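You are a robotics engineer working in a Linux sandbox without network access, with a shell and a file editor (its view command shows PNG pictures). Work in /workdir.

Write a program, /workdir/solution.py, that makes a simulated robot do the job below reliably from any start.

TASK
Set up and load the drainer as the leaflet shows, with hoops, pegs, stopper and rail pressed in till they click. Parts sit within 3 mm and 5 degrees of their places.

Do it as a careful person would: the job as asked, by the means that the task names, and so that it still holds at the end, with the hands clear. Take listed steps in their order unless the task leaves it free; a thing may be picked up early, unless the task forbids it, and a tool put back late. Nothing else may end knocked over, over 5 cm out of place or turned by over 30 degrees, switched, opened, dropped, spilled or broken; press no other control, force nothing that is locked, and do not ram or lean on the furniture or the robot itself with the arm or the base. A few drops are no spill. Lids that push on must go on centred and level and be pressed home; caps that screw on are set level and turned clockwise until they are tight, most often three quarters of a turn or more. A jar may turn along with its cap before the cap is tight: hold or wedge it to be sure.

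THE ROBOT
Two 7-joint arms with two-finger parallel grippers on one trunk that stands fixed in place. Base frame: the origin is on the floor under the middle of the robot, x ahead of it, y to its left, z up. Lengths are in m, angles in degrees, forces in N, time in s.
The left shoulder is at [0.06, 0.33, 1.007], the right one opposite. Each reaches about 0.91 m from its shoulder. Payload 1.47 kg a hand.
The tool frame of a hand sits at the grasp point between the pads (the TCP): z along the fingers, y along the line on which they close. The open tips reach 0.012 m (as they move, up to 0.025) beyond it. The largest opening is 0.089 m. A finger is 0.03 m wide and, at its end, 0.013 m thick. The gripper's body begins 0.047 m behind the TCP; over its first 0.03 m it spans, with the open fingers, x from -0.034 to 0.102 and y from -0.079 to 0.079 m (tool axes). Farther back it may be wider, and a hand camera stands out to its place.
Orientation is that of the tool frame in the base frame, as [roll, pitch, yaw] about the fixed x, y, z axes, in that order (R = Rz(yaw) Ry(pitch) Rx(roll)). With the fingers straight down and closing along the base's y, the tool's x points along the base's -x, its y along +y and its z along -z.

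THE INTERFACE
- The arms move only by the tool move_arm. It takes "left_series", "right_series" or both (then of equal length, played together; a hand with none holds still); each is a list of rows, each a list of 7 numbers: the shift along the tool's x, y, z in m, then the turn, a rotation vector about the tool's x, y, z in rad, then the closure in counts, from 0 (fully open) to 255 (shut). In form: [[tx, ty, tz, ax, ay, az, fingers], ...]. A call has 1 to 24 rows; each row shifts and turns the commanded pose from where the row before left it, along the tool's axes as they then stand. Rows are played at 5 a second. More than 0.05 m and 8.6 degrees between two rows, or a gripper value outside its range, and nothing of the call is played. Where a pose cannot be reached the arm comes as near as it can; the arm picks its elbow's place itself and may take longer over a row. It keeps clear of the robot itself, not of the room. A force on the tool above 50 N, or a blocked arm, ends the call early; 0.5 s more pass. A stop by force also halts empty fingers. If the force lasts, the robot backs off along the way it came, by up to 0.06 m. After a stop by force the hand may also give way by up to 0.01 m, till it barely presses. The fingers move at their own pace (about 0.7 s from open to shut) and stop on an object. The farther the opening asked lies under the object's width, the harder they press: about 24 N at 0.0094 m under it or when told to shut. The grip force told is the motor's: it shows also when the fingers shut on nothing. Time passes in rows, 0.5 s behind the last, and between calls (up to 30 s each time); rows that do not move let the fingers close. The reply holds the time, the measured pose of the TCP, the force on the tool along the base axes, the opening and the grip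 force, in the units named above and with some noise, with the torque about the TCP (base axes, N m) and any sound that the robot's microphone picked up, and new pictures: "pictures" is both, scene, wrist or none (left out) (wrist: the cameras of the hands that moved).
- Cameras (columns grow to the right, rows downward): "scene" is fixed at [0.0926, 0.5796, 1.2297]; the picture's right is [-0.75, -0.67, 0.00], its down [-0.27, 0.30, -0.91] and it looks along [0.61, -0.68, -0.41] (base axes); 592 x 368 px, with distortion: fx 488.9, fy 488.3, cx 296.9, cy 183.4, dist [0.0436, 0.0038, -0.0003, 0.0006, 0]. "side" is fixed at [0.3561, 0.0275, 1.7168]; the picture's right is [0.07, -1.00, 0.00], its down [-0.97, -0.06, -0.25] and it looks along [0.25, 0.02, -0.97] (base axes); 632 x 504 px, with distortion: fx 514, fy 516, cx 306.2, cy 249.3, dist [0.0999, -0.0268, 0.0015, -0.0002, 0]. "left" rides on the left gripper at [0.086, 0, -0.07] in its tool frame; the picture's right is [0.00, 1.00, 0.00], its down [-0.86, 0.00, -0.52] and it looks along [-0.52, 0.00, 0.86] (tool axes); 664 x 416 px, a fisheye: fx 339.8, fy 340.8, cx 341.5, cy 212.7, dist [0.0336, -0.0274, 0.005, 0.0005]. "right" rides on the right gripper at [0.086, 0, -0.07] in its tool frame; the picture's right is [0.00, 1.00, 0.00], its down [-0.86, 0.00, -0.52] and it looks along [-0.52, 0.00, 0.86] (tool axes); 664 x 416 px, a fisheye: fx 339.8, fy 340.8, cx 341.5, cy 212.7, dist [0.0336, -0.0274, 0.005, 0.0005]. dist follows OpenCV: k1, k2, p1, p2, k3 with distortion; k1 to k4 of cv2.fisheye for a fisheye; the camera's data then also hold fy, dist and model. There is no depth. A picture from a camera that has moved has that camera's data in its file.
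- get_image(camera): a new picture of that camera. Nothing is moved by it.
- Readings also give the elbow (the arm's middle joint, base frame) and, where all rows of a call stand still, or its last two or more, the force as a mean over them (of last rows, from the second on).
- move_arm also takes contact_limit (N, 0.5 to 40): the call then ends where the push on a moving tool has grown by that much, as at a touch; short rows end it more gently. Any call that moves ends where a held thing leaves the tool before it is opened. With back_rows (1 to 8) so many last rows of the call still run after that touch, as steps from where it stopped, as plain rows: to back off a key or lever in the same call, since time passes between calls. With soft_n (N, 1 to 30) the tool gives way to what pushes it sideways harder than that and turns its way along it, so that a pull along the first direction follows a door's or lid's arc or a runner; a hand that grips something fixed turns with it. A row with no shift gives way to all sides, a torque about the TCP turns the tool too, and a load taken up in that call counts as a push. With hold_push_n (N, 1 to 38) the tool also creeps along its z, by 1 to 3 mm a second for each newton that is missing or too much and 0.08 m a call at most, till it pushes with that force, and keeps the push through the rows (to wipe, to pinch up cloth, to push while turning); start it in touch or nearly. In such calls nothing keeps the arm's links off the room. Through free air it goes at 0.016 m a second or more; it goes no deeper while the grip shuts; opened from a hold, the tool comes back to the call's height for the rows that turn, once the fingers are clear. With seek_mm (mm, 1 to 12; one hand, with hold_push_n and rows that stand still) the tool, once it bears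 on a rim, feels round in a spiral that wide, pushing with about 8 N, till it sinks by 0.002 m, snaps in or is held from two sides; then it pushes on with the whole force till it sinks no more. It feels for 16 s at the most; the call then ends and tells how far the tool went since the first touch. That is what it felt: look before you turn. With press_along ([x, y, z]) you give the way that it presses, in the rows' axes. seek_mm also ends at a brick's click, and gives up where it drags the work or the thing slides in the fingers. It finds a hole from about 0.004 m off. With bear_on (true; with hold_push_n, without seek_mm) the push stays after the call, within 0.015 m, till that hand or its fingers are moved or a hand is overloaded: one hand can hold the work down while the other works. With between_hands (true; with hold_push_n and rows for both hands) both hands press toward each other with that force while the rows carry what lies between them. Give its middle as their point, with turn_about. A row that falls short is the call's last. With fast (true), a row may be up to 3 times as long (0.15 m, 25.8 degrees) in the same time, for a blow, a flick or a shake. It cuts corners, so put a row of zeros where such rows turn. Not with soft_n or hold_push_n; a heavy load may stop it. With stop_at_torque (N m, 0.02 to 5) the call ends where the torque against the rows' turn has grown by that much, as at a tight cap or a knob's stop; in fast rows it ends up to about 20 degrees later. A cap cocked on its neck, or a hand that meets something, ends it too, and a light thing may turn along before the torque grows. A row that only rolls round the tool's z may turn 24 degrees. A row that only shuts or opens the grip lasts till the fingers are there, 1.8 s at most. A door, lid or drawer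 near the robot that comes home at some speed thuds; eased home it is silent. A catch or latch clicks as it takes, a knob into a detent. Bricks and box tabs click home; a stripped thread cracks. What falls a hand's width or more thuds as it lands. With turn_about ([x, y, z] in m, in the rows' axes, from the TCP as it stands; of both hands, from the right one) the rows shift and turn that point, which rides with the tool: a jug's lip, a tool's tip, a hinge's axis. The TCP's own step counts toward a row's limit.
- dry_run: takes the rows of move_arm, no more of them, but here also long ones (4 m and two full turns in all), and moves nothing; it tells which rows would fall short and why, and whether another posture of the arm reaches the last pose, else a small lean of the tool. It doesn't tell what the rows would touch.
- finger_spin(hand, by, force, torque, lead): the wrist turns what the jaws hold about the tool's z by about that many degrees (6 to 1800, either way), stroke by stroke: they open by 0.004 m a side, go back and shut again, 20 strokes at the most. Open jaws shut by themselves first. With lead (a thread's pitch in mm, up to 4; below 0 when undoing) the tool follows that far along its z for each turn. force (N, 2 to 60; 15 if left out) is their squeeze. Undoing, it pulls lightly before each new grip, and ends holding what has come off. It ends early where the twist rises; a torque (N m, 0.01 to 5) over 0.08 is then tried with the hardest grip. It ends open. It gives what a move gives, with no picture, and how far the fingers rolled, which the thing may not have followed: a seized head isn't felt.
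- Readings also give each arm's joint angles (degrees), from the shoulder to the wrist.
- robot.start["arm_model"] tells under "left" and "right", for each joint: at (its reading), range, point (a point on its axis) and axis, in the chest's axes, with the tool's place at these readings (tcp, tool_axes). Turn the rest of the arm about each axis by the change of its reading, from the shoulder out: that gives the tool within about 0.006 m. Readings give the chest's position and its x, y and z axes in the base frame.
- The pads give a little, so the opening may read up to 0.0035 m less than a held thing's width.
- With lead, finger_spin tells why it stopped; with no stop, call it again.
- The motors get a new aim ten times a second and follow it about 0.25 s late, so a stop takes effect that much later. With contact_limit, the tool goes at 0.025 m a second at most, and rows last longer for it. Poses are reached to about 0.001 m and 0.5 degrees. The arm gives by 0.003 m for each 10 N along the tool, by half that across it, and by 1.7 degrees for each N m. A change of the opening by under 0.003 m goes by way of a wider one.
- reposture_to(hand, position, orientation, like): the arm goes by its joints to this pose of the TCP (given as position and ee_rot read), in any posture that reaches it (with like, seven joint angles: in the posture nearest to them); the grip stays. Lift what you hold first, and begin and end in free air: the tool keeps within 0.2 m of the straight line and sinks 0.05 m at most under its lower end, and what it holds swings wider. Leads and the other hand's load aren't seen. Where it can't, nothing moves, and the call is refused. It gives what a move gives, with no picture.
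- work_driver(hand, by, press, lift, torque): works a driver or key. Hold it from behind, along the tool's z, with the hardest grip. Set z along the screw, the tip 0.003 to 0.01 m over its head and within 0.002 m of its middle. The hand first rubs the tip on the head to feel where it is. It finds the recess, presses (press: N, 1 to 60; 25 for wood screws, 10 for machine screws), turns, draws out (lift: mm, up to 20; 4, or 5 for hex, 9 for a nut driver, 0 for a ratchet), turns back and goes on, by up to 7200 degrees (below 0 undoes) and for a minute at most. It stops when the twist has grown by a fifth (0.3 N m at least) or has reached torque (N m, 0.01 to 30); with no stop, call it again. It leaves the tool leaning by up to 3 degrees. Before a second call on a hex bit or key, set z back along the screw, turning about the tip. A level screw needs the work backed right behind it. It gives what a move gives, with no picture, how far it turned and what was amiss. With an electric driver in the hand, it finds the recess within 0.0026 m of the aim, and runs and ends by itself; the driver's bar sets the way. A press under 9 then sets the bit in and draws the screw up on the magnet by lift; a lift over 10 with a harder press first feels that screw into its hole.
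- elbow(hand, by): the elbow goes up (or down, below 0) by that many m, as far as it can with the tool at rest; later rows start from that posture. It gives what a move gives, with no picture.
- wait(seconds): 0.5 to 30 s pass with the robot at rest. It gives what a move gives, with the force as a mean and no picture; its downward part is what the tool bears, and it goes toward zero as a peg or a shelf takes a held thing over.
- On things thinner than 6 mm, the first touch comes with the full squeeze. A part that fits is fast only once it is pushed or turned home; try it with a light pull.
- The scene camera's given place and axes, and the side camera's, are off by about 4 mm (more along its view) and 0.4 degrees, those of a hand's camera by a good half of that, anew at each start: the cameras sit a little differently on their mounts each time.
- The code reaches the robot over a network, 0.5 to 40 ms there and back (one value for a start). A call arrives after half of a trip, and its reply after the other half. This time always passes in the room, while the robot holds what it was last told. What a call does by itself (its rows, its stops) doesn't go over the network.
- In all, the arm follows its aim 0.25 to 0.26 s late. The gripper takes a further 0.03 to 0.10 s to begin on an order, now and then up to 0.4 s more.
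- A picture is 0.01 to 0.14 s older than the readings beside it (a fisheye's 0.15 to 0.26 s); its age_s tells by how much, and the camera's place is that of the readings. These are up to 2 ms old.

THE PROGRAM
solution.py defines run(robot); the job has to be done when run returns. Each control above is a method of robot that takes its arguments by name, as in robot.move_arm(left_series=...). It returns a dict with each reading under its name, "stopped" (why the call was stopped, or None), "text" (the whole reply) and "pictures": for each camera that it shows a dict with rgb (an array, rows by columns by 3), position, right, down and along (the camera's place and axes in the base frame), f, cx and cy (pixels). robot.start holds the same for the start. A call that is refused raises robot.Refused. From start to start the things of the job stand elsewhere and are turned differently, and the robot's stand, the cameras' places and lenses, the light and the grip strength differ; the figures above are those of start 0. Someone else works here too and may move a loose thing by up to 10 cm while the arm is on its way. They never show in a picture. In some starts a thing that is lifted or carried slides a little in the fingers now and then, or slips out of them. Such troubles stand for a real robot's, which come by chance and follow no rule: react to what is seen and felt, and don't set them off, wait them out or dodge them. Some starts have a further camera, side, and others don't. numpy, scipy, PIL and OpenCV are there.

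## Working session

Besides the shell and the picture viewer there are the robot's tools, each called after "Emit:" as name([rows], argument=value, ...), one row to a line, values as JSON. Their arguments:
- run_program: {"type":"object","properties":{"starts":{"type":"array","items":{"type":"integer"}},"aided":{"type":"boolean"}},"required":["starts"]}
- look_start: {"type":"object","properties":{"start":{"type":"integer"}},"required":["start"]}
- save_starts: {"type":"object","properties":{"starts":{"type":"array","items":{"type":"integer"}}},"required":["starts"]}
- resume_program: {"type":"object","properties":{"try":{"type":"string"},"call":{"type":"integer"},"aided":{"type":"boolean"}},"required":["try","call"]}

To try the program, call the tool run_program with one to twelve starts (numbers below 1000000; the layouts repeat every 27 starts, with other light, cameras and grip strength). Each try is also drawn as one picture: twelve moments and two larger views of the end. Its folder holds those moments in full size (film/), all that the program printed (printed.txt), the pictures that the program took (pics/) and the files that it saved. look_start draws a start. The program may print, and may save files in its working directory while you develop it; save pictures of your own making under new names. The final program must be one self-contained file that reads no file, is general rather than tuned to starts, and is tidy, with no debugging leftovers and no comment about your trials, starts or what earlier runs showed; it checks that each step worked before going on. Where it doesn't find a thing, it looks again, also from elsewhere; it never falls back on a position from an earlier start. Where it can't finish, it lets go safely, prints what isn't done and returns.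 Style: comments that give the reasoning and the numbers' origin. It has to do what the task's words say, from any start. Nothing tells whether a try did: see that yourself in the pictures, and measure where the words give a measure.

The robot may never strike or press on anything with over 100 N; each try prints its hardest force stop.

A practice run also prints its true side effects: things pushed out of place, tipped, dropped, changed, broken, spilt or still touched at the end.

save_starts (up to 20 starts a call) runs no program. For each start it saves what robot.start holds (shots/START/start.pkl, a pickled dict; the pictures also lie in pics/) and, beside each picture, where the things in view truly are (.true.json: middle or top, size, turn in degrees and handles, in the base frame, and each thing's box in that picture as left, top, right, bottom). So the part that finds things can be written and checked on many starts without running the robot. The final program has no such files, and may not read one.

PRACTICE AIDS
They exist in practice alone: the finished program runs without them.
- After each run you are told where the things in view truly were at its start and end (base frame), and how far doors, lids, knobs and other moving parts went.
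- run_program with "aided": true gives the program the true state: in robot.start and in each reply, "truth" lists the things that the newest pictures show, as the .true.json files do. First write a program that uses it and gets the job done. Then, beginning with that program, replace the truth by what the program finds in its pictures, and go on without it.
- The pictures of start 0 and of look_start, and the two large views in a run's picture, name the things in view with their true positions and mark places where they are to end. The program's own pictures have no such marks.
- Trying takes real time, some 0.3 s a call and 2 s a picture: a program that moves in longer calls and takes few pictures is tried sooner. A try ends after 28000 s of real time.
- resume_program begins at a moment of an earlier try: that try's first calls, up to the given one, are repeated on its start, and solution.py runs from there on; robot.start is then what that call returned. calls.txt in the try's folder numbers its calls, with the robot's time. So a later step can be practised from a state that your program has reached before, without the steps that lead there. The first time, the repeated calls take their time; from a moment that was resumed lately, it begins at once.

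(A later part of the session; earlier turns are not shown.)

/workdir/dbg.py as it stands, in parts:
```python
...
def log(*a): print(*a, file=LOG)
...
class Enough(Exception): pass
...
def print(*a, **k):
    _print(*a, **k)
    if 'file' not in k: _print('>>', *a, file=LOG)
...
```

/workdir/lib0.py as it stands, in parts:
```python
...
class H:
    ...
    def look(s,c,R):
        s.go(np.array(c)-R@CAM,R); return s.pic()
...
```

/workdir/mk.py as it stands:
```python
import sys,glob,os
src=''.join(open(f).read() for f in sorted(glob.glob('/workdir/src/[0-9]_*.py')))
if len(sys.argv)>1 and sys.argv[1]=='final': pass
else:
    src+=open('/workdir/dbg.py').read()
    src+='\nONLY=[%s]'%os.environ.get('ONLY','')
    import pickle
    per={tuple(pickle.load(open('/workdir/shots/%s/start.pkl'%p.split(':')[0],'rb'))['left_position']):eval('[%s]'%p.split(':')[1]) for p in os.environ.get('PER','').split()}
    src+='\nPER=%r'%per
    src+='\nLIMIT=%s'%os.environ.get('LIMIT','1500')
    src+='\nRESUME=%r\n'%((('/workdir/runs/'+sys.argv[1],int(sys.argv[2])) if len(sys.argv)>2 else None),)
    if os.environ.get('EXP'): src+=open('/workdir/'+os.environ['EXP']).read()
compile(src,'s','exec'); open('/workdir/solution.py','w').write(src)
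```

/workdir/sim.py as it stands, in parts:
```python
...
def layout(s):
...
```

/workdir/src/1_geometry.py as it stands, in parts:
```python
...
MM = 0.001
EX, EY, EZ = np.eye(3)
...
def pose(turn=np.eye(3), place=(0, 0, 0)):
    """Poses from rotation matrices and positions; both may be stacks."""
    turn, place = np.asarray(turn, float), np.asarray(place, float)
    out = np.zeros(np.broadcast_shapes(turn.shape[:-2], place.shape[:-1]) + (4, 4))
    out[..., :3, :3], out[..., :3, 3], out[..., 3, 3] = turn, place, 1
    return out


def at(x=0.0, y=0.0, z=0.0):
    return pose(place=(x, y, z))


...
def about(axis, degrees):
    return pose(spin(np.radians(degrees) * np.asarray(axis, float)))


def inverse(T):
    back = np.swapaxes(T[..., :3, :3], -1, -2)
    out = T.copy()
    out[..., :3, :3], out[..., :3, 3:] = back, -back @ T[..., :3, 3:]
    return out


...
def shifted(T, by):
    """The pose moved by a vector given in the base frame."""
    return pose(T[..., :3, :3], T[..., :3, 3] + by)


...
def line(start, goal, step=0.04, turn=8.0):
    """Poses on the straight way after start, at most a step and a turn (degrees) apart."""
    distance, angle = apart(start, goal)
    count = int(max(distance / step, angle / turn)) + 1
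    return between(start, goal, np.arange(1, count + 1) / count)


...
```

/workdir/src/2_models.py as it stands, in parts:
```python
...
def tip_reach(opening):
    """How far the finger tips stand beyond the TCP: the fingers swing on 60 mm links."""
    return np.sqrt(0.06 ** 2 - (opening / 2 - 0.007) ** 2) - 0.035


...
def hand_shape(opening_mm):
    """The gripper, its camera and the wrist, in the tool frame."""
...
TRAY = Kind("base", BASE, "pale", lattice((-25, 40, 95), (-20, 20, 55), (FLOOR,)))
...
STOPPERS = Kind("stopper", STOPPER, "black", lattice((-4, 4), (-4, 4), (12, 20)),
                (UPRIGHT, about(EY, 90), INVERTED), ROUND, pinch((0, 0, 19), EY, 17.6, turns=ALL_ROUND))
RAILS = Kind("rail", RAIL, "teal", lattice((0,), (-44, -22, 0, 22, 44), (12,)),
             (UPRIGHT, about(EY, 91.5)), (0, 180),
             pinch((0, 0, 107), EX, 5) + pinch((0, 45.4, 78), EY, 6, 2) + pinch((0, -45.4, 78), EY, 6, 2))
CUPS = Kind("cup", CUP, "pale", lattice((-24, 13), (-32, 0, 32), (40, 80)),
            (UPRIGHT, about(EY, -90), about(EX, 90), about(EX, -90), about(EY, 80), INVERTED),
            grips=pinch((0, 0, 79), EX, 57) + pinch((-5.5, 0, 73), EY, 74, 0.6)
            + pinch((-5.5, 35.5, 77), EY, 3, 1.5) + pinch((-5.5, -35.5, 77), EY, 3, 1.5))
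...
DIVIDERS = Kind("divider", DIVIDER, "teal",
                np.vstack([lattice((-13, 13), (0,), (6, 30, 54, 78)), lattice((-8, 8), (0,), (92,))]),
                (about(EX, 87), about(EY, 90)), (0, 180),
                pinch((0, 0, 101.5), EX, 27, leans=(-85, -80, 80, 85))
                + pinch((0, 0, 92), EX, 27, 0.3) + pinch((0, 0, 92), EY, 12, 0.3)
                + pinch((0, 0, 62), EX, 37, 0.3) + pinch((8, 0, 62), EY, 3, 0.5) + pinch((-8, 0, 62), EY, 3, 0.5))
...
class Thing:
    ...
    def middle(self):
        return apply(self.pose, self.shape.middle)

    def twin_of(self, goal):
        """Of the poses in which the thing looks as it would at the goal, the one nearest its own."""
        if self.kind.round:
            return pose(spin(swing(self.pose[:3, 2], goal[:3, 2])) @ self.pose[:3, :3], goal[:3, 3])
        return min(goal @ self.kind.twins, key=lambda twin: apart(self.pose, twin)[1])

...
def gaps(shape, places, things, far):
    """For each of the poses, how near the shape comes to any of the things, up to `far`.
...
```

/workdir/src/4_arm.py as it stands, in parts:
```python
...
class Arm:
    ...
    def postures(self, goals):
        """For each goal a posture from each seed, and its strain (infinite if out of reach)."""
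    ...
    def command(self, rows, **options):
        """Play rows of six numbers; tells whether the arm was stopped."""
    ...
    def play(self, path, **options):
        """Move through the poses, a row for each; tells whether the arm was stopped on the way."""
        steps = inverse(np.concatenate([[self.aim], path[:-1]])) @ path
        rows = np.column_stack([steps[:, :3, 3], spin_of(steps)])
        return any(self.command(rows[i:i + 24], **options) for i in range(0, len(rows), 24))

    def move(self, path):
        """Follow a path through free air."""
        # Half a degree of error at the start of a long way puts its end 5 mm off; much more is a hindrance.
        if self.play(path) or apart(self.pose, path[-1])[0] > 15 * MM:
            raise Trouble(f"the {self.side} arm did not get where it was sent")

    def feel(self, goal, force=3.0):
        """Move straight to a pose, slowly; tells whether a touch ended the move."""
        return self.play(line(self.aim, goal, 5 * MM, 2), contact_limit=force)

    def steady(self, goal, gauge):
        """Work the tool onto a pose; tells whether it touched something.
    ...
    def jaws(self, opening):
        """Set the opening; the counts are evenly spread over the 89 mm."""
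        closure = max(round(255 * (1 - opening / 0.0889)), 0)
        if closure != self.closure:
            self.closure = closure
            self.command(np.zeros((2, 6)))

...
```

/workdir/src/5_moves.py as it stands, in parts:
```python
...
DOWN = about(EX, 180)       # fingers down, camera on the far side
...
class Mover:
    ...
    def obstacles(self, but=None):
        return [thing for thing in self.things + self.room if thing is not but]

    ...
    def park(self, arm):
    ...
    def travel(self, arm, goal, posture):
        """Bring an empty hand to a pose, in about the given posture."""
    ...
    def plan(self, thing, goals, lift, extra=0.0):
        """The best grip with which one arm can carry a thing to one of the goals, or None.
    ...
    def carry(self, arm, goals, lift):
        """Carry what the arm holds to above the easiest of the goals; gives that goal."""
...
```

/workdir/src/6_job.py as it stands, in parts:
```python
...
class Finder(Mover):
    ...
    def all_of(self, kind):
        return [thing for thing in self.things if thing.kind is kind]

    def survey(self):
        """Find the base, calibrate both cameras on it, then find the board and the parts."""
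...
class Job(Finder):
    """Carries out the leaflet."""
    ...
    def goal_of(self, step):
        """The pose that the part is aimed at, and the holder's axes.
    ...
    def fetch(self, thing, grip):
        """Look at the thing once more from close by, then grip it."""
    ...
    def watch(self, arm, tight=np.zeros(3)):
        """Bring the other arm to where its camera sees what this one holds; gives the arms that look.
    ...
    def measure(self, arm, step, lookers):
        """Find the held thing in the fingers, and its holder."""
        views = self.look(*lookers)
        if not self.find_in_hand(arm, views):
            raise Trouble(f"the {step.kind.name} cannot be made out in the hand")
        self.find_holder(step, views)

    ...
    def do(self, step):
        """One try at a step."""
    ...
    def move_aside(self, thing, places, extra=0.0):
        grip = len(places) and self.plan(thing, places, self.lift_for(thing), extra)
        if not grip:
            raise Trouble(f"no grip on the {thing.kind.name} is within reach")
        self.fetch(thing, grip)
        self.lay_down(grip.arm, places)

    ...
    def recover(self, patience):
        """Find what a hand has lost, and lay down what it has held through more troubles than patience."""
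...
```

```bash
cd /workdir; cat x1.py; cat x2.py | head -60; python3 -c "import mujoco" ; cat rep.py; cat sim.py
```

```text
def work(job):
    step=job.steps[1]; job.heard='snap'
    arm=job.pick_up(step); cup=arm.load; goal,axes=job.goal_of(step); job.carry(arm,goal[None],axes@step.entry[0])
    lookers=job.watch(arm); job.measure(arm,step,lookers)
    step.release=-0.006
    for aside in (0,0.5,1):
        above=arm.pose
        if job.lower(arm,step,aside*MM): break
        arm.move(line(arm.aim,shifted(arm.aim,0.01*EZ),0.005)); arm.move(line(arm.aim,above,0.01))
    hold=arm.hold; final=goal@inverse(hold); G=axes/(0.35*MM,1*MM,1.5*MM)
    def feel(tag):
        arm.command(np.zeros((5,6))); r=job.robot.last; s=arm.side
        log('   ##',tag,'clicked' if job.clicked() else 'POPPED','off',((arm.pose-final)[:3,3]@axes*1e3).round(1),'rot',np.degrees(spin_of(arm.pose@inverse(final))@axes).round(1),'F',(np.array(r[s+'_contact_force'])@axes).round(1),'T',(np.array(r[s+'_torque'])@axes).round(2),'w%.1f'%(arm.width*1e3))
    feel('landed')
    for h in (0,3,6,0,3,6,0,9,6,0):
        log('---- trial',h)
        for k in range(3):
            if job.clicked(): break
            arm.feel(shifted(final,3*MM*EZ),8); arm.steady(shifted(final,3*MM*EZ),G); feel('over')
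            arm.play(line(arm.aim,shifted(arm.aim,-0.028*EZ),2.5*MM),contact_limit=13); feel('pressed')
        if h:
            arm.feel(shifted(final,h*MM*EZ),8); arm.steady(shifted(final,h*MM*EZ),G); feel('raised')
        arm.let_go(arm.width+SPARE_TO_LEAVE); feel('released')
        if not job.clicked():
            arm.jaws(1); arm.move(line(arm.aim,shifted(final,-6*MM*axes[:,0]),0.003))
        else:
            arm.feel(final); arm.steady(final,G)
        job.look(*lookers); log('   ##',[(t['centre'],t.get('tilt')) for t in job.robot.truth if t['name'] in('hooked cutlery cup','steel rail')])
        arm.jaws(0); arm.take(cup,hold); feel('regripped')
Job.work=work; Job.finish=lambda job:0
def work(job):
    def shots(arm,C,L):
      arm.jaws(1)
      for eye,tg in L:
        eye,tg=C+np.array(eye)*MM,C+np.array(tg)*MM
        cams=np.concatenate([aimed(eye[None],tg,np.arange(0,360,15))@about(EX,a) for a in (0,-12,-22)])
        tools=cams@inverse(arm.mount); P,S=arm.postures(tools); cost=S+effort(P,arm.joints)
        ok=gaps(arm.shape,tools,job.obstacles(),0.025)>=0.0225
        cost[~ok]=np.inf
        for i in np.argsort(cost.min(1))[:4]:
            if not np.isfinite(cost[i].min()): log('none'); break
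            try: job.travel(arm,tools[i],P[i,np.argmin(cost[i])])
            except Trouble as e: log(e); continue
            job.look(arm); break
    L,R=job.arms; job.park(L)
    shots(R,job.all_of(RAILS)[0].middle,[((0,0,180),(0,0,50)),((-130,0,110),(0,0,30)),((0,120,110),(0,0,20)),((0,-120,130),(0,0,20)),((-90,90,100),(0,0,20))])
    shots(R,job.all_of(DIVIDERS)[0].middle,[((0,0,170),(0,0,0)),((-90,40,130),(0,0,0)),((40,-90,130),(0,0,0))])
    job.park(R)
    s=min(job.all_of(SAUCERS),key=lambda t:t.middle[1])
    shots(L,s.middle,[((0,0,190),(0,0,50)),((-130,0,130),(0,0,20)),((0,-130,110),(0,0,10)),((-60,60,170),(0,0,20)),((-100,-80,100),(0,0,10))])
    shots(L,job.all_of(GLASSES)[0].middle,[((0,0,170),(0,0,30)),((-130,0,90),(0,0,0)),((-70,-90,120),(0,0,0))])
Job.work=work; Job.finish=lambda job:0
from dev import *
np.set_printoptions(precision=2,suppress=True,linewidth=220)
KINDS = {k.name: k for k in (TRAY, PARTS_BOARD, SURROUNDINGS, HOOPS, PEGS, STOPPERS, RAILS, CUPS, DIVIDERS, SAUCERS, GLASSES)}
_d=open('/workdir/dbg.py').read(); exec(_d[_d.index('def restore'):_d.index('def wrap')])
class R0:
    class Refused(Exception): pass
def load(run,n,job=None):
    run=glob.glob('/workdir/runs/'+run+'*')[0] if not os.path.isdir('/workdir/runs/'+run) else '/workdir/runs/'+run
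    if job is None:
        r=R0(); r.start=pickle.load(open(run+'/start.pkl','rb')); job=Job(r)
    f=run+'/look%03d.pkl'%n
    if not os.path.exists(f):
        restore(job,pickle.load(open(run+'/state%03d.pkl'%n,'rb'))); return job,[],None
    d=pickle.load(open(f,'rb')); restore(job,d['state'])
    V=[]
    for side,png in d['views']:
        rgb=cv2.imdecode(png,1); v=View(rgb,job.arms[side=='right'],job.hands()); v.rgb=rgb; V.append(v)
    return job,V,d['truth']
def looks(run): return sorted(int(f.split('look')[-1][:-4]) for f in glob.glob('/workdir/runs/'+run+'/look*.pkl'))
def overlay(view,found,k=2,gain=1.0,crop=None):
    im=cv2.resize(np.clip(view.rgb*gain,0,255).astype(np.uint8),None,fx=k,fy=k,interpolation=cv2.INTER_CUBIC)
    for t in found:
        if t.view is not view: continue
        for p,a in zip(t.pixels,t.agreement()):
            q=np.round((p+0.5)*k-0.5).astype(int); cv2.circle(im,tuple(q),1 if k>=2 else 0,(0,255,0) if a>0.5 else (255,0,255),-1)
    if crop is not None:
        c=np.clip(view.project(crop[0]).astype(int),crop[1],(664-crop[1],416-crop[1])); im=im[(c[1]-crop[1])*k:(c[1]+crop[1])*k,(c[0]-crop[1])*k:(c[0]+crop[1])*k]
    return im
def truly(thing,truth):
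    T=[t for t in true_things(truth or []) if t.kind is thing.kind]
    return min(T,key=lambda t:np.linalg.norm(t.middle-thing.middle)) if T else None
if __name__=='__main__':
    ims=[]
    for a in sys.argv[2:]:
        j,V,tr=load(sys.argv[1],int(a))
        F=traces([t for t in j.things if t is not j.board],V,j.things)
        ims+=[overlay(v,F,1 if len(sys.argv)>4 else 2) for v in V]
    save('a.png',tile(ims,3 if len(sys.argv)>4 else 2))
def views_of(run,ns,last=None):
    job,_,_=load(run,last or ns[-1]); mounts=[a.mount for a in job.arms]; V=[]
    for n in ns:
        _,v,tr=load(run,n,job); V+=v
    load(run,last or ns[-1],job)
    return job,V
def survey_of(run):
    L=looks(run); job,V=views_of(run,L[:8],L[8]); return job,V
"""Kinematic stand-in for the robot: checks that plans exist and how long they take."""
from dev import *
import json
np.set_printoptions(precision=2,suppress=True,linewidth=200)
def layout(s):
    T=[]
    for f in glob.glob(f'/workdir/shots/{s}/pics/*.true.json'):
        d=json.load(open(f)); T+=d if isinstance(d,list) else d['things']
    S=true_things(T)
    if not any(t.kind is PARTS_BOARD for t in S):
        y=[t for t in S if t.kind is RAILS][0].c[1]+0.185; b=Thing(PARTS_BOARD,at(0.656,y,0.752)@about(EZ,-90)); S.append(b)
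    b=[t for t in S if t.kind is PARTS_BOARD][0]; b.pose=at(*b.pose[:2,3],0.752)@about(EZ,-90)
    return S
class Fake:
    class Refused(Exception): pass
    def __init__(s,n):
        s.start=pickle.load(open(f'/workdir/shots/{n}/start.pkl','rb')); s.k={h:Arm(s,h,lambda r:0) for h in('left','right')}; s.t=0; s.rep=0; s.job=None; s.worst=1
        for a in s.k.values(): a.pose=a.forward(a.joints)[0]
    def reply(s,stop=None,text=''):
        r=dict(stopped=stop,text=text,pictures=s.start['pictures'])
        for h,a in s.k.items():
            r[h+'_position']=a.pose[:3,3]; r[h+'_ee_rot']=Rotation.from_matrix(a.pose[:3,:3]).as_euler('xyz',degrees=True); r[h+'_joint angles']=np.degrees(a.joints); r[h+'_gripper_width']=a.width
        return r
    def move_arm(s,pictures=None,contact_limit=None,**kw):
        text=''; stop=None
        for h,a in s.k.items():
            rows=kw.get(h+'_series')
            if rows is None: continue
            assert len(rows)<=24
            for r in rows:
                assert np.linalg.norm(r[:3])<=0.05 and np.degrees(np.linalg.norm(r[3:6]))<=8.6,r
                if contact_limit==13: text='heard: snap'; break
                if contact_limit in(2.5,2) and s.left(h)<0.0005: stop='touch'; break
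                a.pose=a.pose@pose(spin(r[3:6]),r[:3]); a.joints,ok=a.solve(a.pose,a.joints,5); s.t+=0.2
                if not ok or (a.joints<a.limits[:,0]).any() or (a.joints>a.limits[:,1]).any(): print('   !! short',h,np.degrees(a.joints).round(),a.pose[:3,3],a.pose[:3,2],[f.name for f in __import__('traceback').extract_stack()][3:-2])
                s.z=getattr(s,'z',0)+r[2]
                A=s.job.arms[h=='right']
                if A.load: A.load.pose=a.pose@A.hold
                s.worst=min(s.worst,a.distance_to(s.k['left' if h=='right' else 'right'],a.joints))
            a.width=s.w if r[6]==255 else 0.0888-0.000349*r[6]
        s.t+=0.5
        return s.reply(stop,text)
    def left(s,h): A=s.job.arms[h=='right']; return s.job.height_left(A,s.job.cur)
    def reposture_to(s,hand,position,orientation,like):
        a=s.k[hand]; a.pose=pose(Rotation.from_euler('xyz',orientation,degrees=True).as_matrix(),position); a.joints,ok=a.solve(a.pose,np.radians(like),20); s.t+=5; s.rep+=1
        if not ok or np.isinf(a.strain(a.joints)): print('   !! reposture',np.degrees(a.joints),ok)
        return s.reply()
class SJ(Job):
    def calibrate(s,a,b):
        s.things=layout(s.n); s.board=s.all_of(PARTS_BOARD)[0]; s.room=[Thing(SURROUNDINGS,s.board.pose)]; return True
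    def candidates(s,*a): return []
    def confirm(s,*a): return True
    def audit(s,*a): pass
    def lower(s,arm,step,aside): s.cur=step; return Job.lower(s,arm,step,aside)
    def fetch(s,thing,grip):
        s.robot.w=grip.width; Job.fetch(s,thing,grip); a=grip.arm
        s.note='%s %s cost %.1f w%.0f+%.0f tool z%s x%s q%s'%(thing.kind.name,a.side,grip.cost,grip.width*1e3,grip.spare*1e3,a.pose[:3,2],a.pose[:3,0],np.degrees(a.joints).round().astype(int))
    def find_in_hand(s,*a): pass
    def measure(s,arm,step,lookers):
        o=lookers[-1]; ray=(o.pose@o.mount)[:3,3]-arm.load.middle
        if V: print('  ',s.note,'-> z',arm.pose[:3,2],'x',arm.pose[:3,0],np.degrees(arm.joints).round().astype(int),'obs',len(lookers),ray,'%.2f'%abs(unit(ray)@arm.pose[:3,1]),'t%.0f'%s.robot.t,'rep',s.robot.rep)
        s.costs.append(s.note.split()[0][:3]+s.note.split()[1][0].upper()+s.note.split()[3]+('' if len(lookers)==2 else '!'))
    def check(s,thing,step,views): step.part=thing; thing.pose=s.holder_of(step).pose@step.place
if __name__=='__main__':
    V=len(sys.argv)==2
    for n in map(int,sys.argv[1:]):
        t0=time.time(); r=Fake(n); j=SJ(r); r.job=j; j.n=n; j.costs=[]
        try: j.work(); j.finish()
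        except Trouble as e: print('TROUBLE',e)
        print(n,'done',sum(bool(s.part) for s in j.steps),'t %.0f rep %d cpu %.0f arms %.3f'%(r.t,r.rep,time.time()-t0,r.worst),*j.costs,flush=True)
```

```bash
cd /workdir; cat > x3.py <<'EOF'
def truth_of(job,*names):
    return [(t['name'][-5:],np.round(np.array(t['centre'])*1e3).astype(int).tolist(),t.get('tilt')) for t in (job.robot.truth or []) if t['name'] in names]
def FT(job,arm,axes,n=4):
    arm.command(np.zeros((n,6))); r=job.robot.last; s=arm.side
    return 'F%s T%s'%((np.array(r[s+'_contact_force'])@axes).round(1),(np.array(r[s+'_torque'])@axes).round(2))
def work(job):
    step=job.steps[0]; rail=job.all_of(RAILS)[0]
    seat,axes=job.goal_of(step)
    def tool_at(lean,off=7): return seat@at(6*MM,0,15.7*MM)@about(EY,lean)@DOWN@at(x=off*MM,z=-tip_reach(0))
    tool=tool_at(25)
    arm=job.arms[1]; job.park(job.arms[0])
    P,S=arm.postures(tool); log('strain',S,'gap',gaps(hand_shape(0),tool[None],job.obstacles(rail),0.02))
    out=shifted(tool@at(z=-0.02),0.03*axes[:,0]+0.05*EZ)
    job.travel(arm,out,P[np.argmin(S)]); arm.jaws(0)
    job.look(arm); log('##',truth_of(job,'steel rail','hooked cutlery cup'))
    near=tool@at(z=-0.008)
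    for k,(way,force,speed) in enumerate([(20,13,2.5),(25,13,2.5),(10,13,2.5),(20,13,1.5),(0,13,2.5),(20,18,2.5),(15,11,2),(20,13,2.5)]):
        if rail in job.fast:
            high=shifted(tool,0.028*EZ+0.012*axes[:,0])
            arm.feel(high); arm.play(line(arm.aim,shifted(high,-0.014*axes[:,0]),0.002),contact_limit=3)
            arm.move(line(arm.aim,high,0.005))
            job.look(arm); log('## popped',rail not in job.fast,truth_of(job,'steel rail','hooked cutlery cup'))
        arm.feel(near); arm.steady(near,np.eye(3)/MM)
        d=-(np.cos(np.radians(way))*EZ+np.sin(np.radians(way))*axes[:,0])
        log('## trial',way,force,speed)
        arm.play(line(arm.aim,shifted(arm.aim,0.03*d),speed*MM),contact_limit=force)
        log('## off',((arm.pose-tool)[:3,3]@axes*1e3).round(1),rail in job.fast,FT(job,arm,axes))
        arm.move(line(arm.aim,arm.aim@at(z=-0.012),0.004))
        if rail not in job.fast and rail not in job.shaken: job.shaken.add(rail)
        job.look(arm); log('## result',rail in job.fast,truth_of(job,'steel rail','hooked cutlery cup'))
Job.work=work; Job.finish=lambda job:0
EOF
ONLY=6,7,8 EXP=x3.py python3 mk.py 031_start5 77
```

```text
(no output)
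```

Emit:
resume_program(try="031_start5", call=77, aided=true)

```text
start 5: the program ran to its end; ended at 282 s after 73 calls; force stops 0; side effects: none; picture: runs/032_start5/film.png
truly, at the start (base frame, m): drainer base middle [0.701, -0.055, 0.767], turned -90.0 degrees; hooked cutlery cup middle [0.623, -0.302, 0.796], turned -175.0 degrees; cup divider middle [0.544, -0.328, 0.756], turned 55.0 degrees; saucer middle [0.716, 0.141, 0.813], turned -90.0 degrees; saucer middle [0.716, 0.206, 0.813], turned -90.0 degrees; amber tea glass middle [0.571, 0.135, 0.788], turned -90.0 degrees; amber tea glass middle [0.571, 0.225, 0.788], turned -90.0 degrees; saucer hoop middle [0.561, 0.055, 0.791], turned -90.0 degrees; saucer hoop middle [0.561, 0.01, 0.791], turned -90.0 degrees; saucer hoop middle [0.561, -0.035, 0.791], turned -90.0 degrees; orange peg middle [0.561, -0.085, 0.781], turned -90.0 degrees; orange peg middle [0.561, -0.13, 0.781], turned -90.0 degrees; black drain stopper middle [0.773, -0.294, 0.764], turned -155.0 degrees; steel rail middle [0.711, -0.24, 0.812], turned -90.0 degrees; brown parts board middle [0.656, -0.055, 0.778], turned -90.0 degrees; yellow dish cloth middle [0.746, -0.514, 0.762]
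truly, at the end (base frame, m): drainer base middle [0.701, -0.055, 0.767], turned -90.0 degrees; hooked cutlery cup middle [0.717, -0.151, 0.831], turned -90.0 degrees; cup divider middle [0.544, -0.328, 0.756], turned 55.0 degrees; saucer middle [0.716, 0.141, 0.813], turned -90.0 degrees; saucer middle [0.716, 0.206, 0.813], turned -90.0 degrees; amber tea glass middle [0.571, 0.135, 0.788], turned -90.0 degrees; amber tea glass middle [0.571, 0.225, 0.788], turned -90.0 degrees; saucer hoop middle [0.561, 0.055, 0.791], turned -90.0 degrees; saucer hoop middle [0.561, 0.01, 0.791], turned -90.0 degrees; saucer hoop middle [0.561, -0.035, 0.791], turned -90.0 degrees; orange peg middle [0.561, -0.085, 0.781], turned -90.0 degrees; orange peg middle [0.561, -0.13, 0.781], turned -90.0 degrees; black drain stopper middle [0.773, -0.294, 0.764], turned -155.0 degrees; steel rail middle [0.716, -0.172, 0.82], turned -90.0 degrees; brown parts board middle [0.656, -0.055, 0.778], turned -90.0 degrees; drainer leaflet middle [0.899, -0.055, 0.873], turned -90.0 degrees
Not done: rail, cup, divider
```

```bash
cd /workdir; cat runs/032_start5/log.txt | cut -c1-170 | grep -v suspects | grep -E "##|heard|TOUCH|strain|REFUSED"
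```

```text
strain [0.04  inf 0.04  inf] gap [0.]
## [('y cup', [716, -143, 830], 10), (' rail', [715, -165, 821], 7)]
## popped False [('y cup', [716, -143, 829], 10), (' rail', [715, -165, 821], 7)]
## trial 20 13 2.5
  #90 t208 r n12 c13 p[ 716.8 -196.   794.6]  F[-1 -1  1] w0.0 TOUCH9 
## off [ 1.1  0.8 -1.2] True F[0.9 0.7 0.3] T[-0.    0.03  0.04]
## result True [('y cup', [717, -146, 830], 6), (' rail', [716, -168, 820], 4)]
## popped False [('y cup', [717, -143, 829], 10), (' rail', [716, -165, 821], 8)]
## trial 25 13 2.5
  #102 t223 r n12 c13 p[ 716.8 -194.7  794.8]  F[0 0 1] w0.0 TOUCH9 
## off [-0.2  0.8 -1. ] True F[-0.9  0.3  0.3] T[0.02 0.02 0.01]
## result True [('y cup', [717, -147, 830], 6), (' rail', [716, -168, 820], 3)]
## popped False [('y cup', [717, -143, 829], 10), (' rail', [716, -165, 821], 8)]
## trial 10 13 2.5
  #111 t235 r n12 c13 p[ 716.  -196.8  794.2]  F[0 0 1] w0.0 TOUCH8 
## off [ 1.9  0.  -1.6] True F[ 0.5 -0.5  0.4] T[-0.05 -0.    0.01]
## result True [('y cup', [717, -147, 830], 6), (' rail', [716, -168, 820], 4)]
## popped False [('y cup', [717, -142, 829], 10), (' rail', [716, -165, 821], 8)]
## trial 20 13 1.5
  #122 t249 r n20 c13 p[ 716.2 -195.9  794.7]  F[-1 -2  1] w0.0 TOUCH12 heard: snap
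  #123 t251 r n4  p[ 715.7 -194.9  794.8] e[-0.5  1.   0.1] F[0 0 1] w0.0  heard: pop
## off [ 1.   0.2 -1.1] True F[-0.1 -0.4  1.4] T[ 0.01  0.   -0.02]
## result False [('y cup', [717, -143, 829], 10), (' rail', [716, -165, 821], 7)]
## trial 0 13 2.5
  #127 t256 r n13 c13 p[ 715.9 -197.4  794.2]  F[0 0 1] w0.0 TOUCH9 
## off [ 2.5 -0.1 -1.6] False F[2.8 1.9 3.4] T[ 0.06  0.03 -0.01]
## result False [('y cup', [717, -147, 830], 5), (' rail', [716, -169, 820], 3)]
## trial 20 18 2.5
  #134 t264 r n12 c18 p[ 716.8 -196.5  794.2]  F[ 1 -1  1] w0.0 TOUCH10 heard: snap
## off [ 1.6  0.8 -1.6] False F[0.7 0.3 0.7] T[0.02 0.04 0.02]
## result False [('y cup', [717, -151, 831], 2), (' rail', [716, -172, 820], 0)]
## trial 15 11 2
  #142 t272 r n15 c11 p[ 715.9 -195.5  794.7]  F[0 0 1] w0.0 TOUCH9 
## off [ 0.6 -0.1 -1.1] False F[-1.3 -0.1  1.4] T[-0.02  0.03 -0.04]
## result False [('y cup', [717, -151, 831], 2), (' rail', [716, -172, 820], 0)]
## trial 20 13 2.5
  #147 t279 r n12 c13 p[ 716.  -196.3  794.5]  F[-1  0  0] w0.0 TOUCH8 
## off [ 1.4  0.  -1.3] False F[0.6 0.3 0.4] T[-0.03 -0.01  0.03]
## result False [('y cup', [717, -151, 831], 2), (' rail', [716, -172, 820], 0)]
```

```bash
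cd /workdir; cat runs/032_start5/log.txt | cut -c1-170 | head -40; sed -n 70,85p runs/032_start5/calls.txt | cut -c1-200; ls runs/032_start5 | head -40
```

```text
  #78 t189 l n20  p[ 416.8  418.2 1051.6] e[-3.2 -1.8  1.6] F[-1  0  0] w88.6  
strain [0.04  inf 0.04  inf] gap [0.]
  #79 t193 r n19  p[ 719.1 -231.8  867.3] e[3.2 1.5 3.4] F[ 0  0 -1] w64.5  
  #80 t195 r n2  p[ 719.1 -232.   867.2] e[3.2 1.3 3.3] F[-1  1 -1] w0.0  
  #81 t195 r n1  p[ 719.1 -232.   867.2] e[3.2 1.3 3.3] F[ 0  1 -1] w0.0  
## [('y cup', [716, -143, 830], 10), (' rail', [715, -165, 821], 7)]
  #82 t198 r n10 c3.0 p[ 716.7 -206.8  826.6] e[0.7 0.1 2.8] F[0 0 0] w0.0  
  #83 t200 r n7 c3 p[ 716.5 -192.7  826.3] e[0.5 0.2 2.5] F[0 0 0] w0.0  
  #84 t201 r n3  p[ 716.2 -207.1  826.3] e[ 0.2 -0.2  2.5] F[-1  1  0] w0.0  
  #85 t202 r n1  p[ 716.5 -207.3  826.2] e[ 0.5 -0.4  2.4] F[1 0 0] w0.0  
## popped False [('y cup', [716, -143, 829], 10), (' rail', [715, -165, 821], 7)]
  #86 t204 r n5 c3.0 p[ 716.5 -197.5  804.8] e[0.5 0.7 1.8] F[0 0 1] w0.0  
  #87 t204 r n1 c3.0 p[ 715.9 -199.   803.3] e[-0.1 -0.8  0.3] F[-1  0  0] w0.0  
  #88 t205 r n1 c3.0 p[ 716.2 -198.8  804.4] e[ 0.2 -0.6  1.4] F[0 0 0] w0.0  
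  #89 t206 r n1 c3.0 p[ 716.1 -198.3  803.5] e[ 0.1 -0.1  0.5] F[0 0 0] w0.0  
## trial 20 13 2.5
  #90 t208 r n12 c13 p[ 716.8 -196.   794.6]  F[-1 -1  1] w0.0 TOUCH9 
  #91 t209 r n4  p[ 716.8 -195.1  795.3] e[0.  0.9 0.7] F[ 1 -1  0] w0.0  
## off [ 1.1  0.8 -1.2] True F[0.9 0.7 0.3] T[-0.    0.03  0.04]
  #92 t210 r n3  p[ 716.2 -200.3  805.4] e[-0.5  0.7 -0.1] F[0 0 0] w0.0  
  #93 t211 r n1  p[ 716.3 -200.1  805.4] e[-0.4  0.9 -0.1] F[-1  0  0] w0.0  
## result True [('y cup', [717, -146, 830], 6), (' rail', [716, -168, 820], 4)]
  #94 t213 r n4 c3.0 p[ 715.1 -206.2  823.6] e[-0.9  0.7 -0.2] F[0 0 0] w0.0  
  #95 t215 r n8 c3 p[ 714.8 -192.3  824.6] e[-1.2  0.6  0.8] F[ 0 -1  1] w0.0  
  #96 t216 r n3  p[ 715.8 -205.5  823.8] e[-0.2  1.4  0. ] F[-1  1  0] w0.0  
  #97 t217 r n1  p[ 715.9 -205.4  824. ] e[-0.1  1.5  0.2] F[0 0 0] w0.0  
## popped False [('y cup', [717, -143, 829], 10), (' rail', [716, -165, 821], 8)]
  #98 t218 r n5 c3.0 p[ 715.7 -197.   803.7] e[-0.3  1.2  0.7] F[-1  0  0] w0.0  
  #99 t219 r n1 c3.0 p[ 715.6 -197.3  803.7] e[-0.4  0.9  0.7] F[0 0 0] w0.0  
  #100 t220 r n1 c3.0 p[ 715.2 -197.4  802.2] e[-0.8  0.8 -0.8] F[0 1 0] w0.0  
  #101 t221 r n1 c3.0 p[ 716.5 -198.7  802.9] e[ 0.5 -0.5 -0.1] F[0 0 0] w0.0  
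## trial 25 13 2.5
  #102 t223 r n12 c13 p[ 716.8 -194.7  794.8]  F[0 0 1] w0.0 TOUCH9 
  #103 t224 r n4  p[ 716.7 -194.9  794.7] e[-0.1 -0.2 -0.1] F[0 1 0] w0.0  
## off [-0.2  0.8 -1. ] True F[-0.9  0.3  0.3] T[0.02 0.02 0.01]
  #104 t225 r n3  p[ 717.  -200.2  805.7] e[ 0.2 -0.4  0. ] F[1 0 0] w0.0  
  #105 t226 r n1  p[ 716.9 -199.9  805.5] e[ 0.1 -0.1 -0.2] F[-1 -1  0] w0.0  
## result True [('y cup', [717, -147, 830], 6), (' rail', [716, -168, 820], 3)]
  #106 t227 r n4 c3.0 p[ 714.8 -207.6  823.2] e[-1.2 -0.7 -0.6] F[0 1 0] w0.0  
  #107 t229 r n7 c3 p[ 714.9 -192.7  823.6] e[-1.1  0.2 -0.2] F[0 0 0] w0.0  
70 174.2 s move_arm
71 175.0 s move_arm
72 175.7 s move_arm
73 176.4 s move_arm
74 180.5 s move_arm
75 181.6 s move_arm
76 183.1 s move_arm
77 183.8 s move_arm
78 188.6 s move_arm
79 193.2 s move_arm
80 194.7 s move_arm
81 195.4 s move_arm
82 198.3 s move_arm
83 200.2 s move_arm
84 201.3 s move_arm
85 202.0 s move_arm
calls.txt
film
film.png
log.txt
look081.pkl
look085.pkl
look093.pkl
look097.pkl
look105.pkl
look109.pkl
look114.pkl
look118.pkl
look125.pkl
look130.pkl
look137.pkl
look145.pkl
look150.pkl
pics
printed.txt
solution.py
start.pkl
```

```bash
cd /workdir; export OMP_NUM_THREADS=1 OPENBLAS_NUM_THREADS=1; cat > t29.py <<'EOF'
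from sim import *
for n in range(27):
    S=layout(n); g=lambda k:[t for t in S if t.kind is k]
    f=lambda k:(g(k)[0].middle[:2]*1e3).round().astype(int) if g(k) else None
    print(n,'base',f(TRAY),'cup',f(CUPS),'div',f(DIVIDERS),'stop',f(STOPPERS))
EOF
timeout 200 python3 t29.py; cat simall.txt
```

```text
0 base [701  -5] cup [ 711 -283] div [ 593 -141] stop [ 607 -322]
1 base [ 701 -105] cup [ 745 -389] div [ 566 -303] stop [ 615 -371]
2 base [701  45] cup [ 686 -226] div [ 597 -166] stop [635 203]
3 base [701  45] cup [ 750 -234] div [ 646 -191] stop [ 604 -193]
4 base [701 -55] cup [ 680 -320] div [ 794 -345] stop [ 536 -297]
5 base [701 -55] cup [ 623 -302] div [ 544 -328] stop [ 773 -294]
6 base [701  -5] cup [ 811 -285] div [ 566 -320] stop [ 717 -296]
7 base [701  -5] cup [ 711 -276] div [ 575 -174] stop [ 631 -196]
8 base [701 -55] cup [ 729 -294] div [ 751 -346] stop [ 586 -291]
9 base [701  -5] cup [ 662 -301] div [ 580 -168] stop [531 -70]
10 base [701  95] cup [ 653 -163] div [583 -73] stop [ 574 -191]
11 base [699 -19] cup [ 689 -294] div [ 652 -343] stop [ 813 -271]
12 base [701  -5] cup [ 635 -267] div [ 553 -192] stop [527 -63]
13 base [ 701 -105] cup [ 690 -387] div [ 524 -412] stop [ 551 -318]
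14 base [701  95] cup [ 618 -184] div [592 -15] stop [ 775 -208]
15 base [701  45] cup [ 760 -234] div [ 601 -261] stop [ 631 -145]
16 base [701  -5] cup [ 681 -268] div [ 595 -210] stop [ 591 -144]
17 base [701  45] cup [ 645 -203] div [ 539 -145] stop [528   9]
18 base [701  45] cup [ 671 -200] div [577 -98] stop [603   7]
19 base [701  -5] cup [ 688 -271] div [ 557 -303] stop [ 533 -223]
20 base [701  -5] cup [ 776 -293] div [ 585 -201] stop [ 621 -310]
21 base [701  -5] cup [ 615 -298] div [ 614 -195] stop [525 -93]
22 base [701  -5] cup [ 685 -281] div [ 542 -179] stop [ 621 -251]
23 base [ 701 -105] cup [ 692 -380] div [ 558 -418] stop [ 808 -341]
24 base [701  -5] cup [ 710 -289] div [ 621 -288] stop [ 613 -202]
25 base [701  -5] cup [ 746 -270] div [ 570 -193] stop [ 640 -279]
26 base [701  -5] cup [ 667 -292] div [ 548 -273] stop [ 526 -209]
divider: no grip on the divider is within reach
divider: no grip on the divider is within reach
divider: no grip on the divider is within reach
divider: no grip on the divider is within reach
divider: no grip on the divider is within reach
divider: no grip on the divider is within reach
divider: no grip on the divider is within reach
```

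```bash
cd /workdir; cat > x4.py <<'EOF'
def truth_of(job,*names):
    return [(t['name'][-5:],np.round(np.array(t['centre'])*1e3).astype(int).tolist(),t.get('tilt')) for t in (job.robot.truth or []) if t['name'] in names]
def FT(job,arm,axes,n=4):
    arm.command(np.zeros((n,6))); r=job.robot.last; s=arm.side
    return 'F%s T%s'%((np.array(r[s+'_contact_force'])@axes).round(1),(np.array(r[s+'_torque'])@axes).round(2))
def left_pick(job,step):
    L,R=job.arms; thing=job.all_of(step.kind)[0]; goal,axes=job.goal_of(step)
    for k in range(4):
        job.arms=[L]; job.other=lambda a:R if a is L else L
        grip=job.plan(thing,goal@step.kind.twins,axes@step.entry[0]); job.arms=[L,R]
        try:
            if grip and grip.cost<4+k: job.fetch(thing,grip); return job.carry(L,goal@step.kind.twins,axes@step.entry[0])
            job.move_aside(thing,np.array([job.board.pose@at(0.17,-0.03,0)@about(EZ,h)@step.kind.stances[0] for h in (0,-15,15)]))
        except Trouble as e: log('>>',e)
def foot_tool(job):
    seat,axes=job.goal_of(job.steps[0])
    return seat@at(6*MM,0,15.7*MM)@about(EY,25)@DOWN@at(x=7*MM,z=-tip_reach(0))
def foot(job,R,rail):
    tool=foot_tool(job); axes=job.goal_of(job.steps[0])[1]; near=tool@at(z=-0.008)
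    d=-(np.cos(np.radians(20))*EZ+np.sin(np.radians(20))*axes[:,0])
    for k in range(5):
        R.feel(near); R.steady(near,np.eye(3)/MM)
        R.play(line(R.aim,shifted(R.aim,0.03*d),2.5*MM),contact_limit=18)
        R.move(line(R.aim,R.aim@at(z=-0.010),0.004))
        if rail in job.fast: break
    log('## foot',k+1,rail in job.fast)
    if rail not in job.fast: raise Enough()
def work(job):
    job.survey(); L,R=job.arms
    while not job.steps[0].part:
        try: job.recover(1); job.do(job.steps[0])
        except Trouble as e: log('>>',e)
    step=job.steps[1]; rail=job.steps[0].part
    left_pick(job,step); cup=L.load
    lookers=job.watch(L); job.measure(L,step,lookers)
    goal,axes=job.goal_of(step); X=axes[:,0]
    for k in range(5): log('## free',FT(job,L,axes,4))
    tool=foot_tool(job); P,S=R.postures(tool); close=shifted(tool@at(z=-0.015),0.02*X+0.01*EZ); out=shifted(close,0.13*X+0.08*EZ)
    job.travel(R,out,P[np.argmin(S)]); R.jaws(0)
    final=cup.twin_of(goal)@inverse(L.hold); G=axes/(0.35*MM,1*MM,1.2*MM)
    off=lambda:((L.pose-final)[:3,3]@axes*1e3).round(1)
    def enter():
        for o in step.entry[1:]@axes.T: L.feel(shifted(final,o+2*MM*EZ))
    enter()
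    V=[(1.2,2),(0.4,2),(0.4,1.2)]
    for n in range(200):
        if n==18:
            L.feel(shifted(final,step.entry[0]@axes.T)); w=L.width; L.gripped-=0.003; L.jaws(w-0.002); log('## light',w,L.width,job.robot.last['left_grasp_force']); enter()
        speed,limit=V[n%3]; stage='ok'
        L.steady(shifted(final,16*MM*EZ),G); o0=off()
        L.play(line(L.aim,shifted(L.aim,-13*MM*EZ),1.0*MM),contact_limit=2); o1=off()
        if rail not in job.fast: stage='DESCENT'
        for k in range(5):
            hit=L.play(line(L.aim,shifted(L.aim,-min(speed*23.5,9)*MM*EZ),speed*MM),contact_limit=limit)
            if hit and off()[2]<1.3: break
        o2=off()
        if stage=='ok' and rail not in job.fast: stage='LANDING'
        ft=FT(job,L,axes); o3=off()
        if stage=='ok' and rail not in job.fast: stage='STILL'
        L.move(line(L.aim,shifted(L.aim,17*MM*EZ),0.004))
        if stage=='ok' and rail not in job.fast: stage='LIFT'
        log('## trial',n,speed,limit,stage,'tries',k,o0,o1,o2,o3,ft)
        if rail not in job.fast:
            up=shifted(final,0.04*EZ); away=shifted(final,0.06*EZ-0.14*X)
            L.move(np.concatenate([line(L.aim,up,0.01),line(up,away)])); R.move(line(R.aim,close))
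            foot(job,R,rail); R.move(line(R.aim,out)); L.move(line(L.aim,shifted(final,step.entry[0]@axes.T))); enter()
Job.work=work; Job.finish=lambda job:0
EOF
ONLY=6,7,8 LIMIT=620 EXP=x4.py python3 mk.py
```

```text
(no output)
```

Emit:
run_program(starts=[10,14,37,18], aided=true)

```text
start 10: the program ran to its end; ended at 249 s after 117 calls; force stops 0; side effects: drainer cup is still touched; picture: runs/033_start10/film.png
truly, at the start (base frame, m): drainer base middle [0.701, 0.095, 0.767], turned -90.0 degrees; hooked cutlery cup middle [0.653, -0.163, 0.796], turned 53.0 degrees; cup divider middle [0.583, -0.073, 0.756], turned -151.0 degrees; saucer middle [0.716, 0.291, 0.813], turned -90.0 degrees; saucer middle [0.716, 0.356, 0.813], turned -90.0 degrees; amber tea glass middle [0.571, 0.285, 0.788], turned -90.0 degrees; amber tea glass middle [0.571, 0.375, 0.788], turned -90.0 degrees; saucer hoop middle [0.561, 0.205, 0.791], turned -90.0 degrees; saucer hoop middle [0.561, 0.16, 0.791], turned -90.0 degrees; saucer hoop middle [0.561, 0.115, 0.791], turned -90.0 degrees; orange peg middle [0.561, 0.065, 0.781], turned -90.0 degrees; orange peg middle [0.561, 0.02, 0.781], turned -90.0 degrees; black drain stopper middle [0.574, -0.191, 0.764], turned 57.0 degrees; steel rail middle [0.711, -0.09, 0.812], turned -90.0 degrees; brown parts board middle [0.656, 0.095, 0.778], turned -90.0 degrees; yellow dish cloth middle [0.746, -0.364, 0.762]
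truly, at the end (base frame, m): drainer base middle [0.701, 0.095, 0.767], turned -90.0 degrees; hooked cutlery cup middle [0.716, 0.139, 0.89], turned -90.0 degrees; cup divider middle [0.583, -0.073, 0.756], turned -151.0 degrees; saucer middle [0.716, 0.291, 0.813], turned -90.0 degrees; saucer middle [0.716, 0.356, 0.813], turned -90.0 degrees; amber tea glass middle [0.571, 0.285, 0.788], turned -90.0 degrees; amber tea glass middle [0.571, 0.375, 0.788], turned -90.0 degrees; saucer hoop middle [0.561, 0.205, 0.791], turned -90.0 degrees; saucer hoop middle [0.561, 0.16, 0.791], turned -90.0 degrees; saucer hoop middle [0.561, 0.115, 0.791], turned -90.0 degrees; orange peg middle [0.561, 0.065, 0.781], turned -90.0 degrees; orange peg middle [0.561, 0.02, 0.781], turned -90.0 degrees; black drain stopper middle [0.574, -0.191, 0.764], turned 57.0 degrees; steel rail middle [0.716, -0.022, 0.82], turned -90.0 degrees; brown parts board middle [0.656, 0.095, 0.778], turned -90.0 degrees; drainer leaflet middle [0.899, 0.095, 0.873], turned -90.0 degrees
rail: in place, 1.4 mm and 0.3 degrees off

start 14: the program ran to its end; ended at 224 s after 113 calls; force stops 0; side effects: drainer cup is still touched; picture: runs/033_start14/film.png
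truly, at the start (base frame, m): drainer base middle [0.701, 0.095, 0.767], turned -90.0 degrees; hooked cutlery cup middle [0.618, -0.184, 0.796], turned 85.0 degrees; cup divider middle [0.592, -0.015, 0.756], turned -9.0 degrees; saucer middle [0.716, 0.291, 0.813], turned -90.0 degrees; saucer middle [0.716, 0.356, 0.813], turned -90.0 degrees; amber tea glass middle [0.571, 0.285, 0.788], turned -90.0 degrees; amber tea glass middle [0.571, 0.375, 0.788], turned -90.0 degrees; saucer hoop middle [0.561, 0.205, 0.791], turned -90.0 degrees; saucer hoop middle [0.561, 0.16, 0.791], turned -90.0 degrees; saucer hoop middle [0.561, 0.115, 0.791], turned -90.0 degrees; orange peg middle [0.561, 0.065, 0.781], turned -90.0 degrees; orange peg middle [0.561, 0.02, 0.781], turned -90.0 degrees; black drain stopper middle [0.775, -0.208, 0.764], turned 156.0 degrees; steel rail middle [0.711, -0.09, 0.812], turned -90.0 degrees; brown parts board middle [0.656, 0.095, 0.778], turned -90.0 degrees
truly, at the end (base frame, m): drainer base middle [0.701, 0.095, 0.767], turned -90.0 degrees; hooked cutlery cup middle [0.714, 0.141, 0.891], turned -90.0 degrees; cup divider middle [0.592, -0.015, 0.756], turned -9.0 degrees; saucer middle [0.716, 0.291, 0.813], turned -90.0 degrees; saucer middle [0.716, 0.356, 0.813], turned -90.0 degrees; amber tea glass middle [0.571, 0.285, 0.788], turned -90.0 degrees; amber tea glass middle [0.571, 0.375, 0.788], turned -90.0 degrees; saucer hoop middle [0.561, 0.205, 0.791], turned -90.0 degrees; saucer hoop middle [0.561, 0.16, 0.791], turned -90.0 degrees; saucer hoop middle [0.561, 0.115, 0.791], turned -90.0 degrees; orange peg middle [0.561, 0.065, 0.781], turned -90.0 degrees; orange peg middle [0.561, 0.02, 0.781], turned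 -90.0 degrees; black drain stopper middle [0.775, -0.208, 0.764], turned 156.0 degrees; steel rail middle [0.716, -0.022, 0.82], turned -90.0 degrees; brown parts board middle [0.656, 0.095, 0.778], turned -90.0 degrees; drainer leaflet middle [0.899, 0.095, 0.873], turned -90.0 degrees
rail: in place, 0.8 mm and 0.2 degrees off

start 37: the program ran to its end; ended at 272 s after 139 calls; force stops 0; side effects: drainer cup is still touched; picture: runs/033_start37/film.png
truly, at the start (base frame, m): drainer base middle [0.701, 0.095, 0.767], turned -90.0 degrees; hooked cutlery cup middle [0.653, -0.163, 0.796], turned 53.0 degrees; cup divider middle [0.583, -0.073, 0.756], turned -151.0 degrees; saucer middle [0.716, 0.291, 0.813], turned -90.0 degrees; saucer middle [0.716, 0.356, 0.813], turned -90.0 degrees; amber tea glass middle [0.571, 0.285, 0.788], turned -90.0 degrees; amber tea glass middle [0.571, 0.375, 0.788], turned -90.0 degrees; saucer hoop middle [0.561, 0.205, 0.791], turned -90.0 degrees; saucer hoop middle [0.561, 0.16, 0.791], turned -90.0 degrees; saucer hoop middle [0.561, 0.115, 0.791], turned -90.0 degrees; orange peg middle [0.561, 0.065, 0.781], turned -90.0 degrees; orange peg middle [0.561, 0.02, 0.781], turned -90.0 degrees; black drain stopper middle [0.574, -0.191, 0.764], turned 57.0 degrees; steel rail middle [0.711, -0.09, 0.812], turned -90.0 degrees; brown parts board middle [0.656, 0.095, 0.778], turned -90.0 degrees
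truly, at the end (base frame, m): drainer base middle [0.701, 0.095, 0.767], turned -90.0 degrees; hooked cutlery cup middle [0.712, 0.137, 0.893], turned -90.0 degrees; cup divider middle [0.584, -0.073, 0.756], turned -151.0 degrees; saucer middle [0.716, 0.291, 0.813], turned -90.0 degrees; saucer middle [0.716, 0.356, 0.813], turned -90.0 degrees; amber tea glass middle [0.571, 0.285, 0.788], turned -90.0 degrees; amber tea glass middle [0.571, 0.375, 0.788], turned -90.0 degrees; saucer hoop middle [0.561, 0.205, 0.791], turned -90.0 degrees; saucer hoop middle [0.561, 0.16, 0.791], turned -90.0 degrees; saucer hoop middle [0.561, 0.115, 0.791], turned -90.0 degrees; orange peg middle [0.561, 0.065, 0.781], turned -90.0 degrees; orange peg middle [0.561, 0.02, 0.781], turned -90.0 degrees; black drain stopper middle [0.574, -0.191, 0.764], turned 57.0 degrees; steel rail middle [0.716, -0.022, 0.82], turned -90.0 degrees; brown parts board middle [0.656, 0.095, 0.778], turned -90.0 degrees; drainer leaflet middle [0.899, 0.095, 0.873], turned -90.0 degrees
rail: in place, 1.4 mm and 0.3 degrees off

start 18: the program ran to its end; ended at 288 s after 145 calls; force stops 0; side effects: drainer cup is still touched; picture: runs/033_start18/film.png
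truly, at the start (base frame, m): drainer base middle [0.701, 0.045, 0.767], turned -90.0 degrees; hooked cutlery cup middle [0.671, -0.2, 0.796], turned -176.0 degrees; cup divider middle [0.577, -0.098, 0.756], turned 137.0 degrees; saucer middle [0.716, 0.241, 0.813], turned -90.0 degrees; saucer middle [0.716, 0.306, 0.813], turned -90.0 degrees; amber tea glass middle [0.571, 0.235, 0.788], turned -90.0 degrees; amber tea glass middle [0.571, 0.325, 0.788], turned -90.0 degrees; saucer hoop middle [0.561, 0.155, 0.791], turned -90.0 degrees; saucer hoop middle [0.561, 0.11, 0.791], turned -90.0 degrees; saucer hoop middle [0.561, 0.065, 0.791], turned -90.0 degrees; orange peg middle [0.561, 0.015, 0.781], turned -90.0 degrees; orange peg middle [0.561, -0.03, 0.781], turned -90.0 degrees; black drain stopper middle [0.603, 0.007, 0.764], turned 167.0 degrees; steel rail middle [0.711, -0.14, 0.812], turned -90.0 degrees; brown parts board middle [0.656, 0.045, 0.778], turned -90.0 degrees
truly, at the end (base frame, m): drainer base middle [0.701, 0.044, 0.767], turned -90.0 degrees; hooked cutlery cup middle [0.715, 0.088, 0.891], turned -90.0 degrees; cup divider middle [0.577, -0.098, 0.756], turned 137.0 degrees; saucer middle [0.716, 0.241, 0.813], turned -90.0 degrees; saucer middle [0.716, 0.306, 0.813], turned -90.0 degrees; amber tea glass middle [0.571, 0.235, 0.788], turned -90.0 degrees; amber tea glass middle [0.571, 0.325, 0.788], turned -90.0 degrees; saucer hoop middle [0.561, 0.155, 0.791], turned -90.0 degrees; saucer hoop middle [0.561, 0.11, 0.791], turned -90.0 degrees; saucer hoop middle [0.561, 0.065, 0.791], turned -90.0 degrees; orange peg middle [0.561, 0.015, 0.781], turned -90.0 degrees; orange peg middle [0.561, -0.03, 0.781], turned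 -90.0 degrees; black drain stopper middle [0.603, 0.007, 0.764], turned 167.0 degrees; steel rail middle [0.716, -0.072, 0.82], turned -90.0 degrees; brown parts board middle [0.656, 0.045, 0.778], turned -90.0 degrees; drainer leaflet middle [0.899, 0.045, 0.873], turned -90.0 degrees
rail: in place, 1.3 mm and 0.1 degrees off
```

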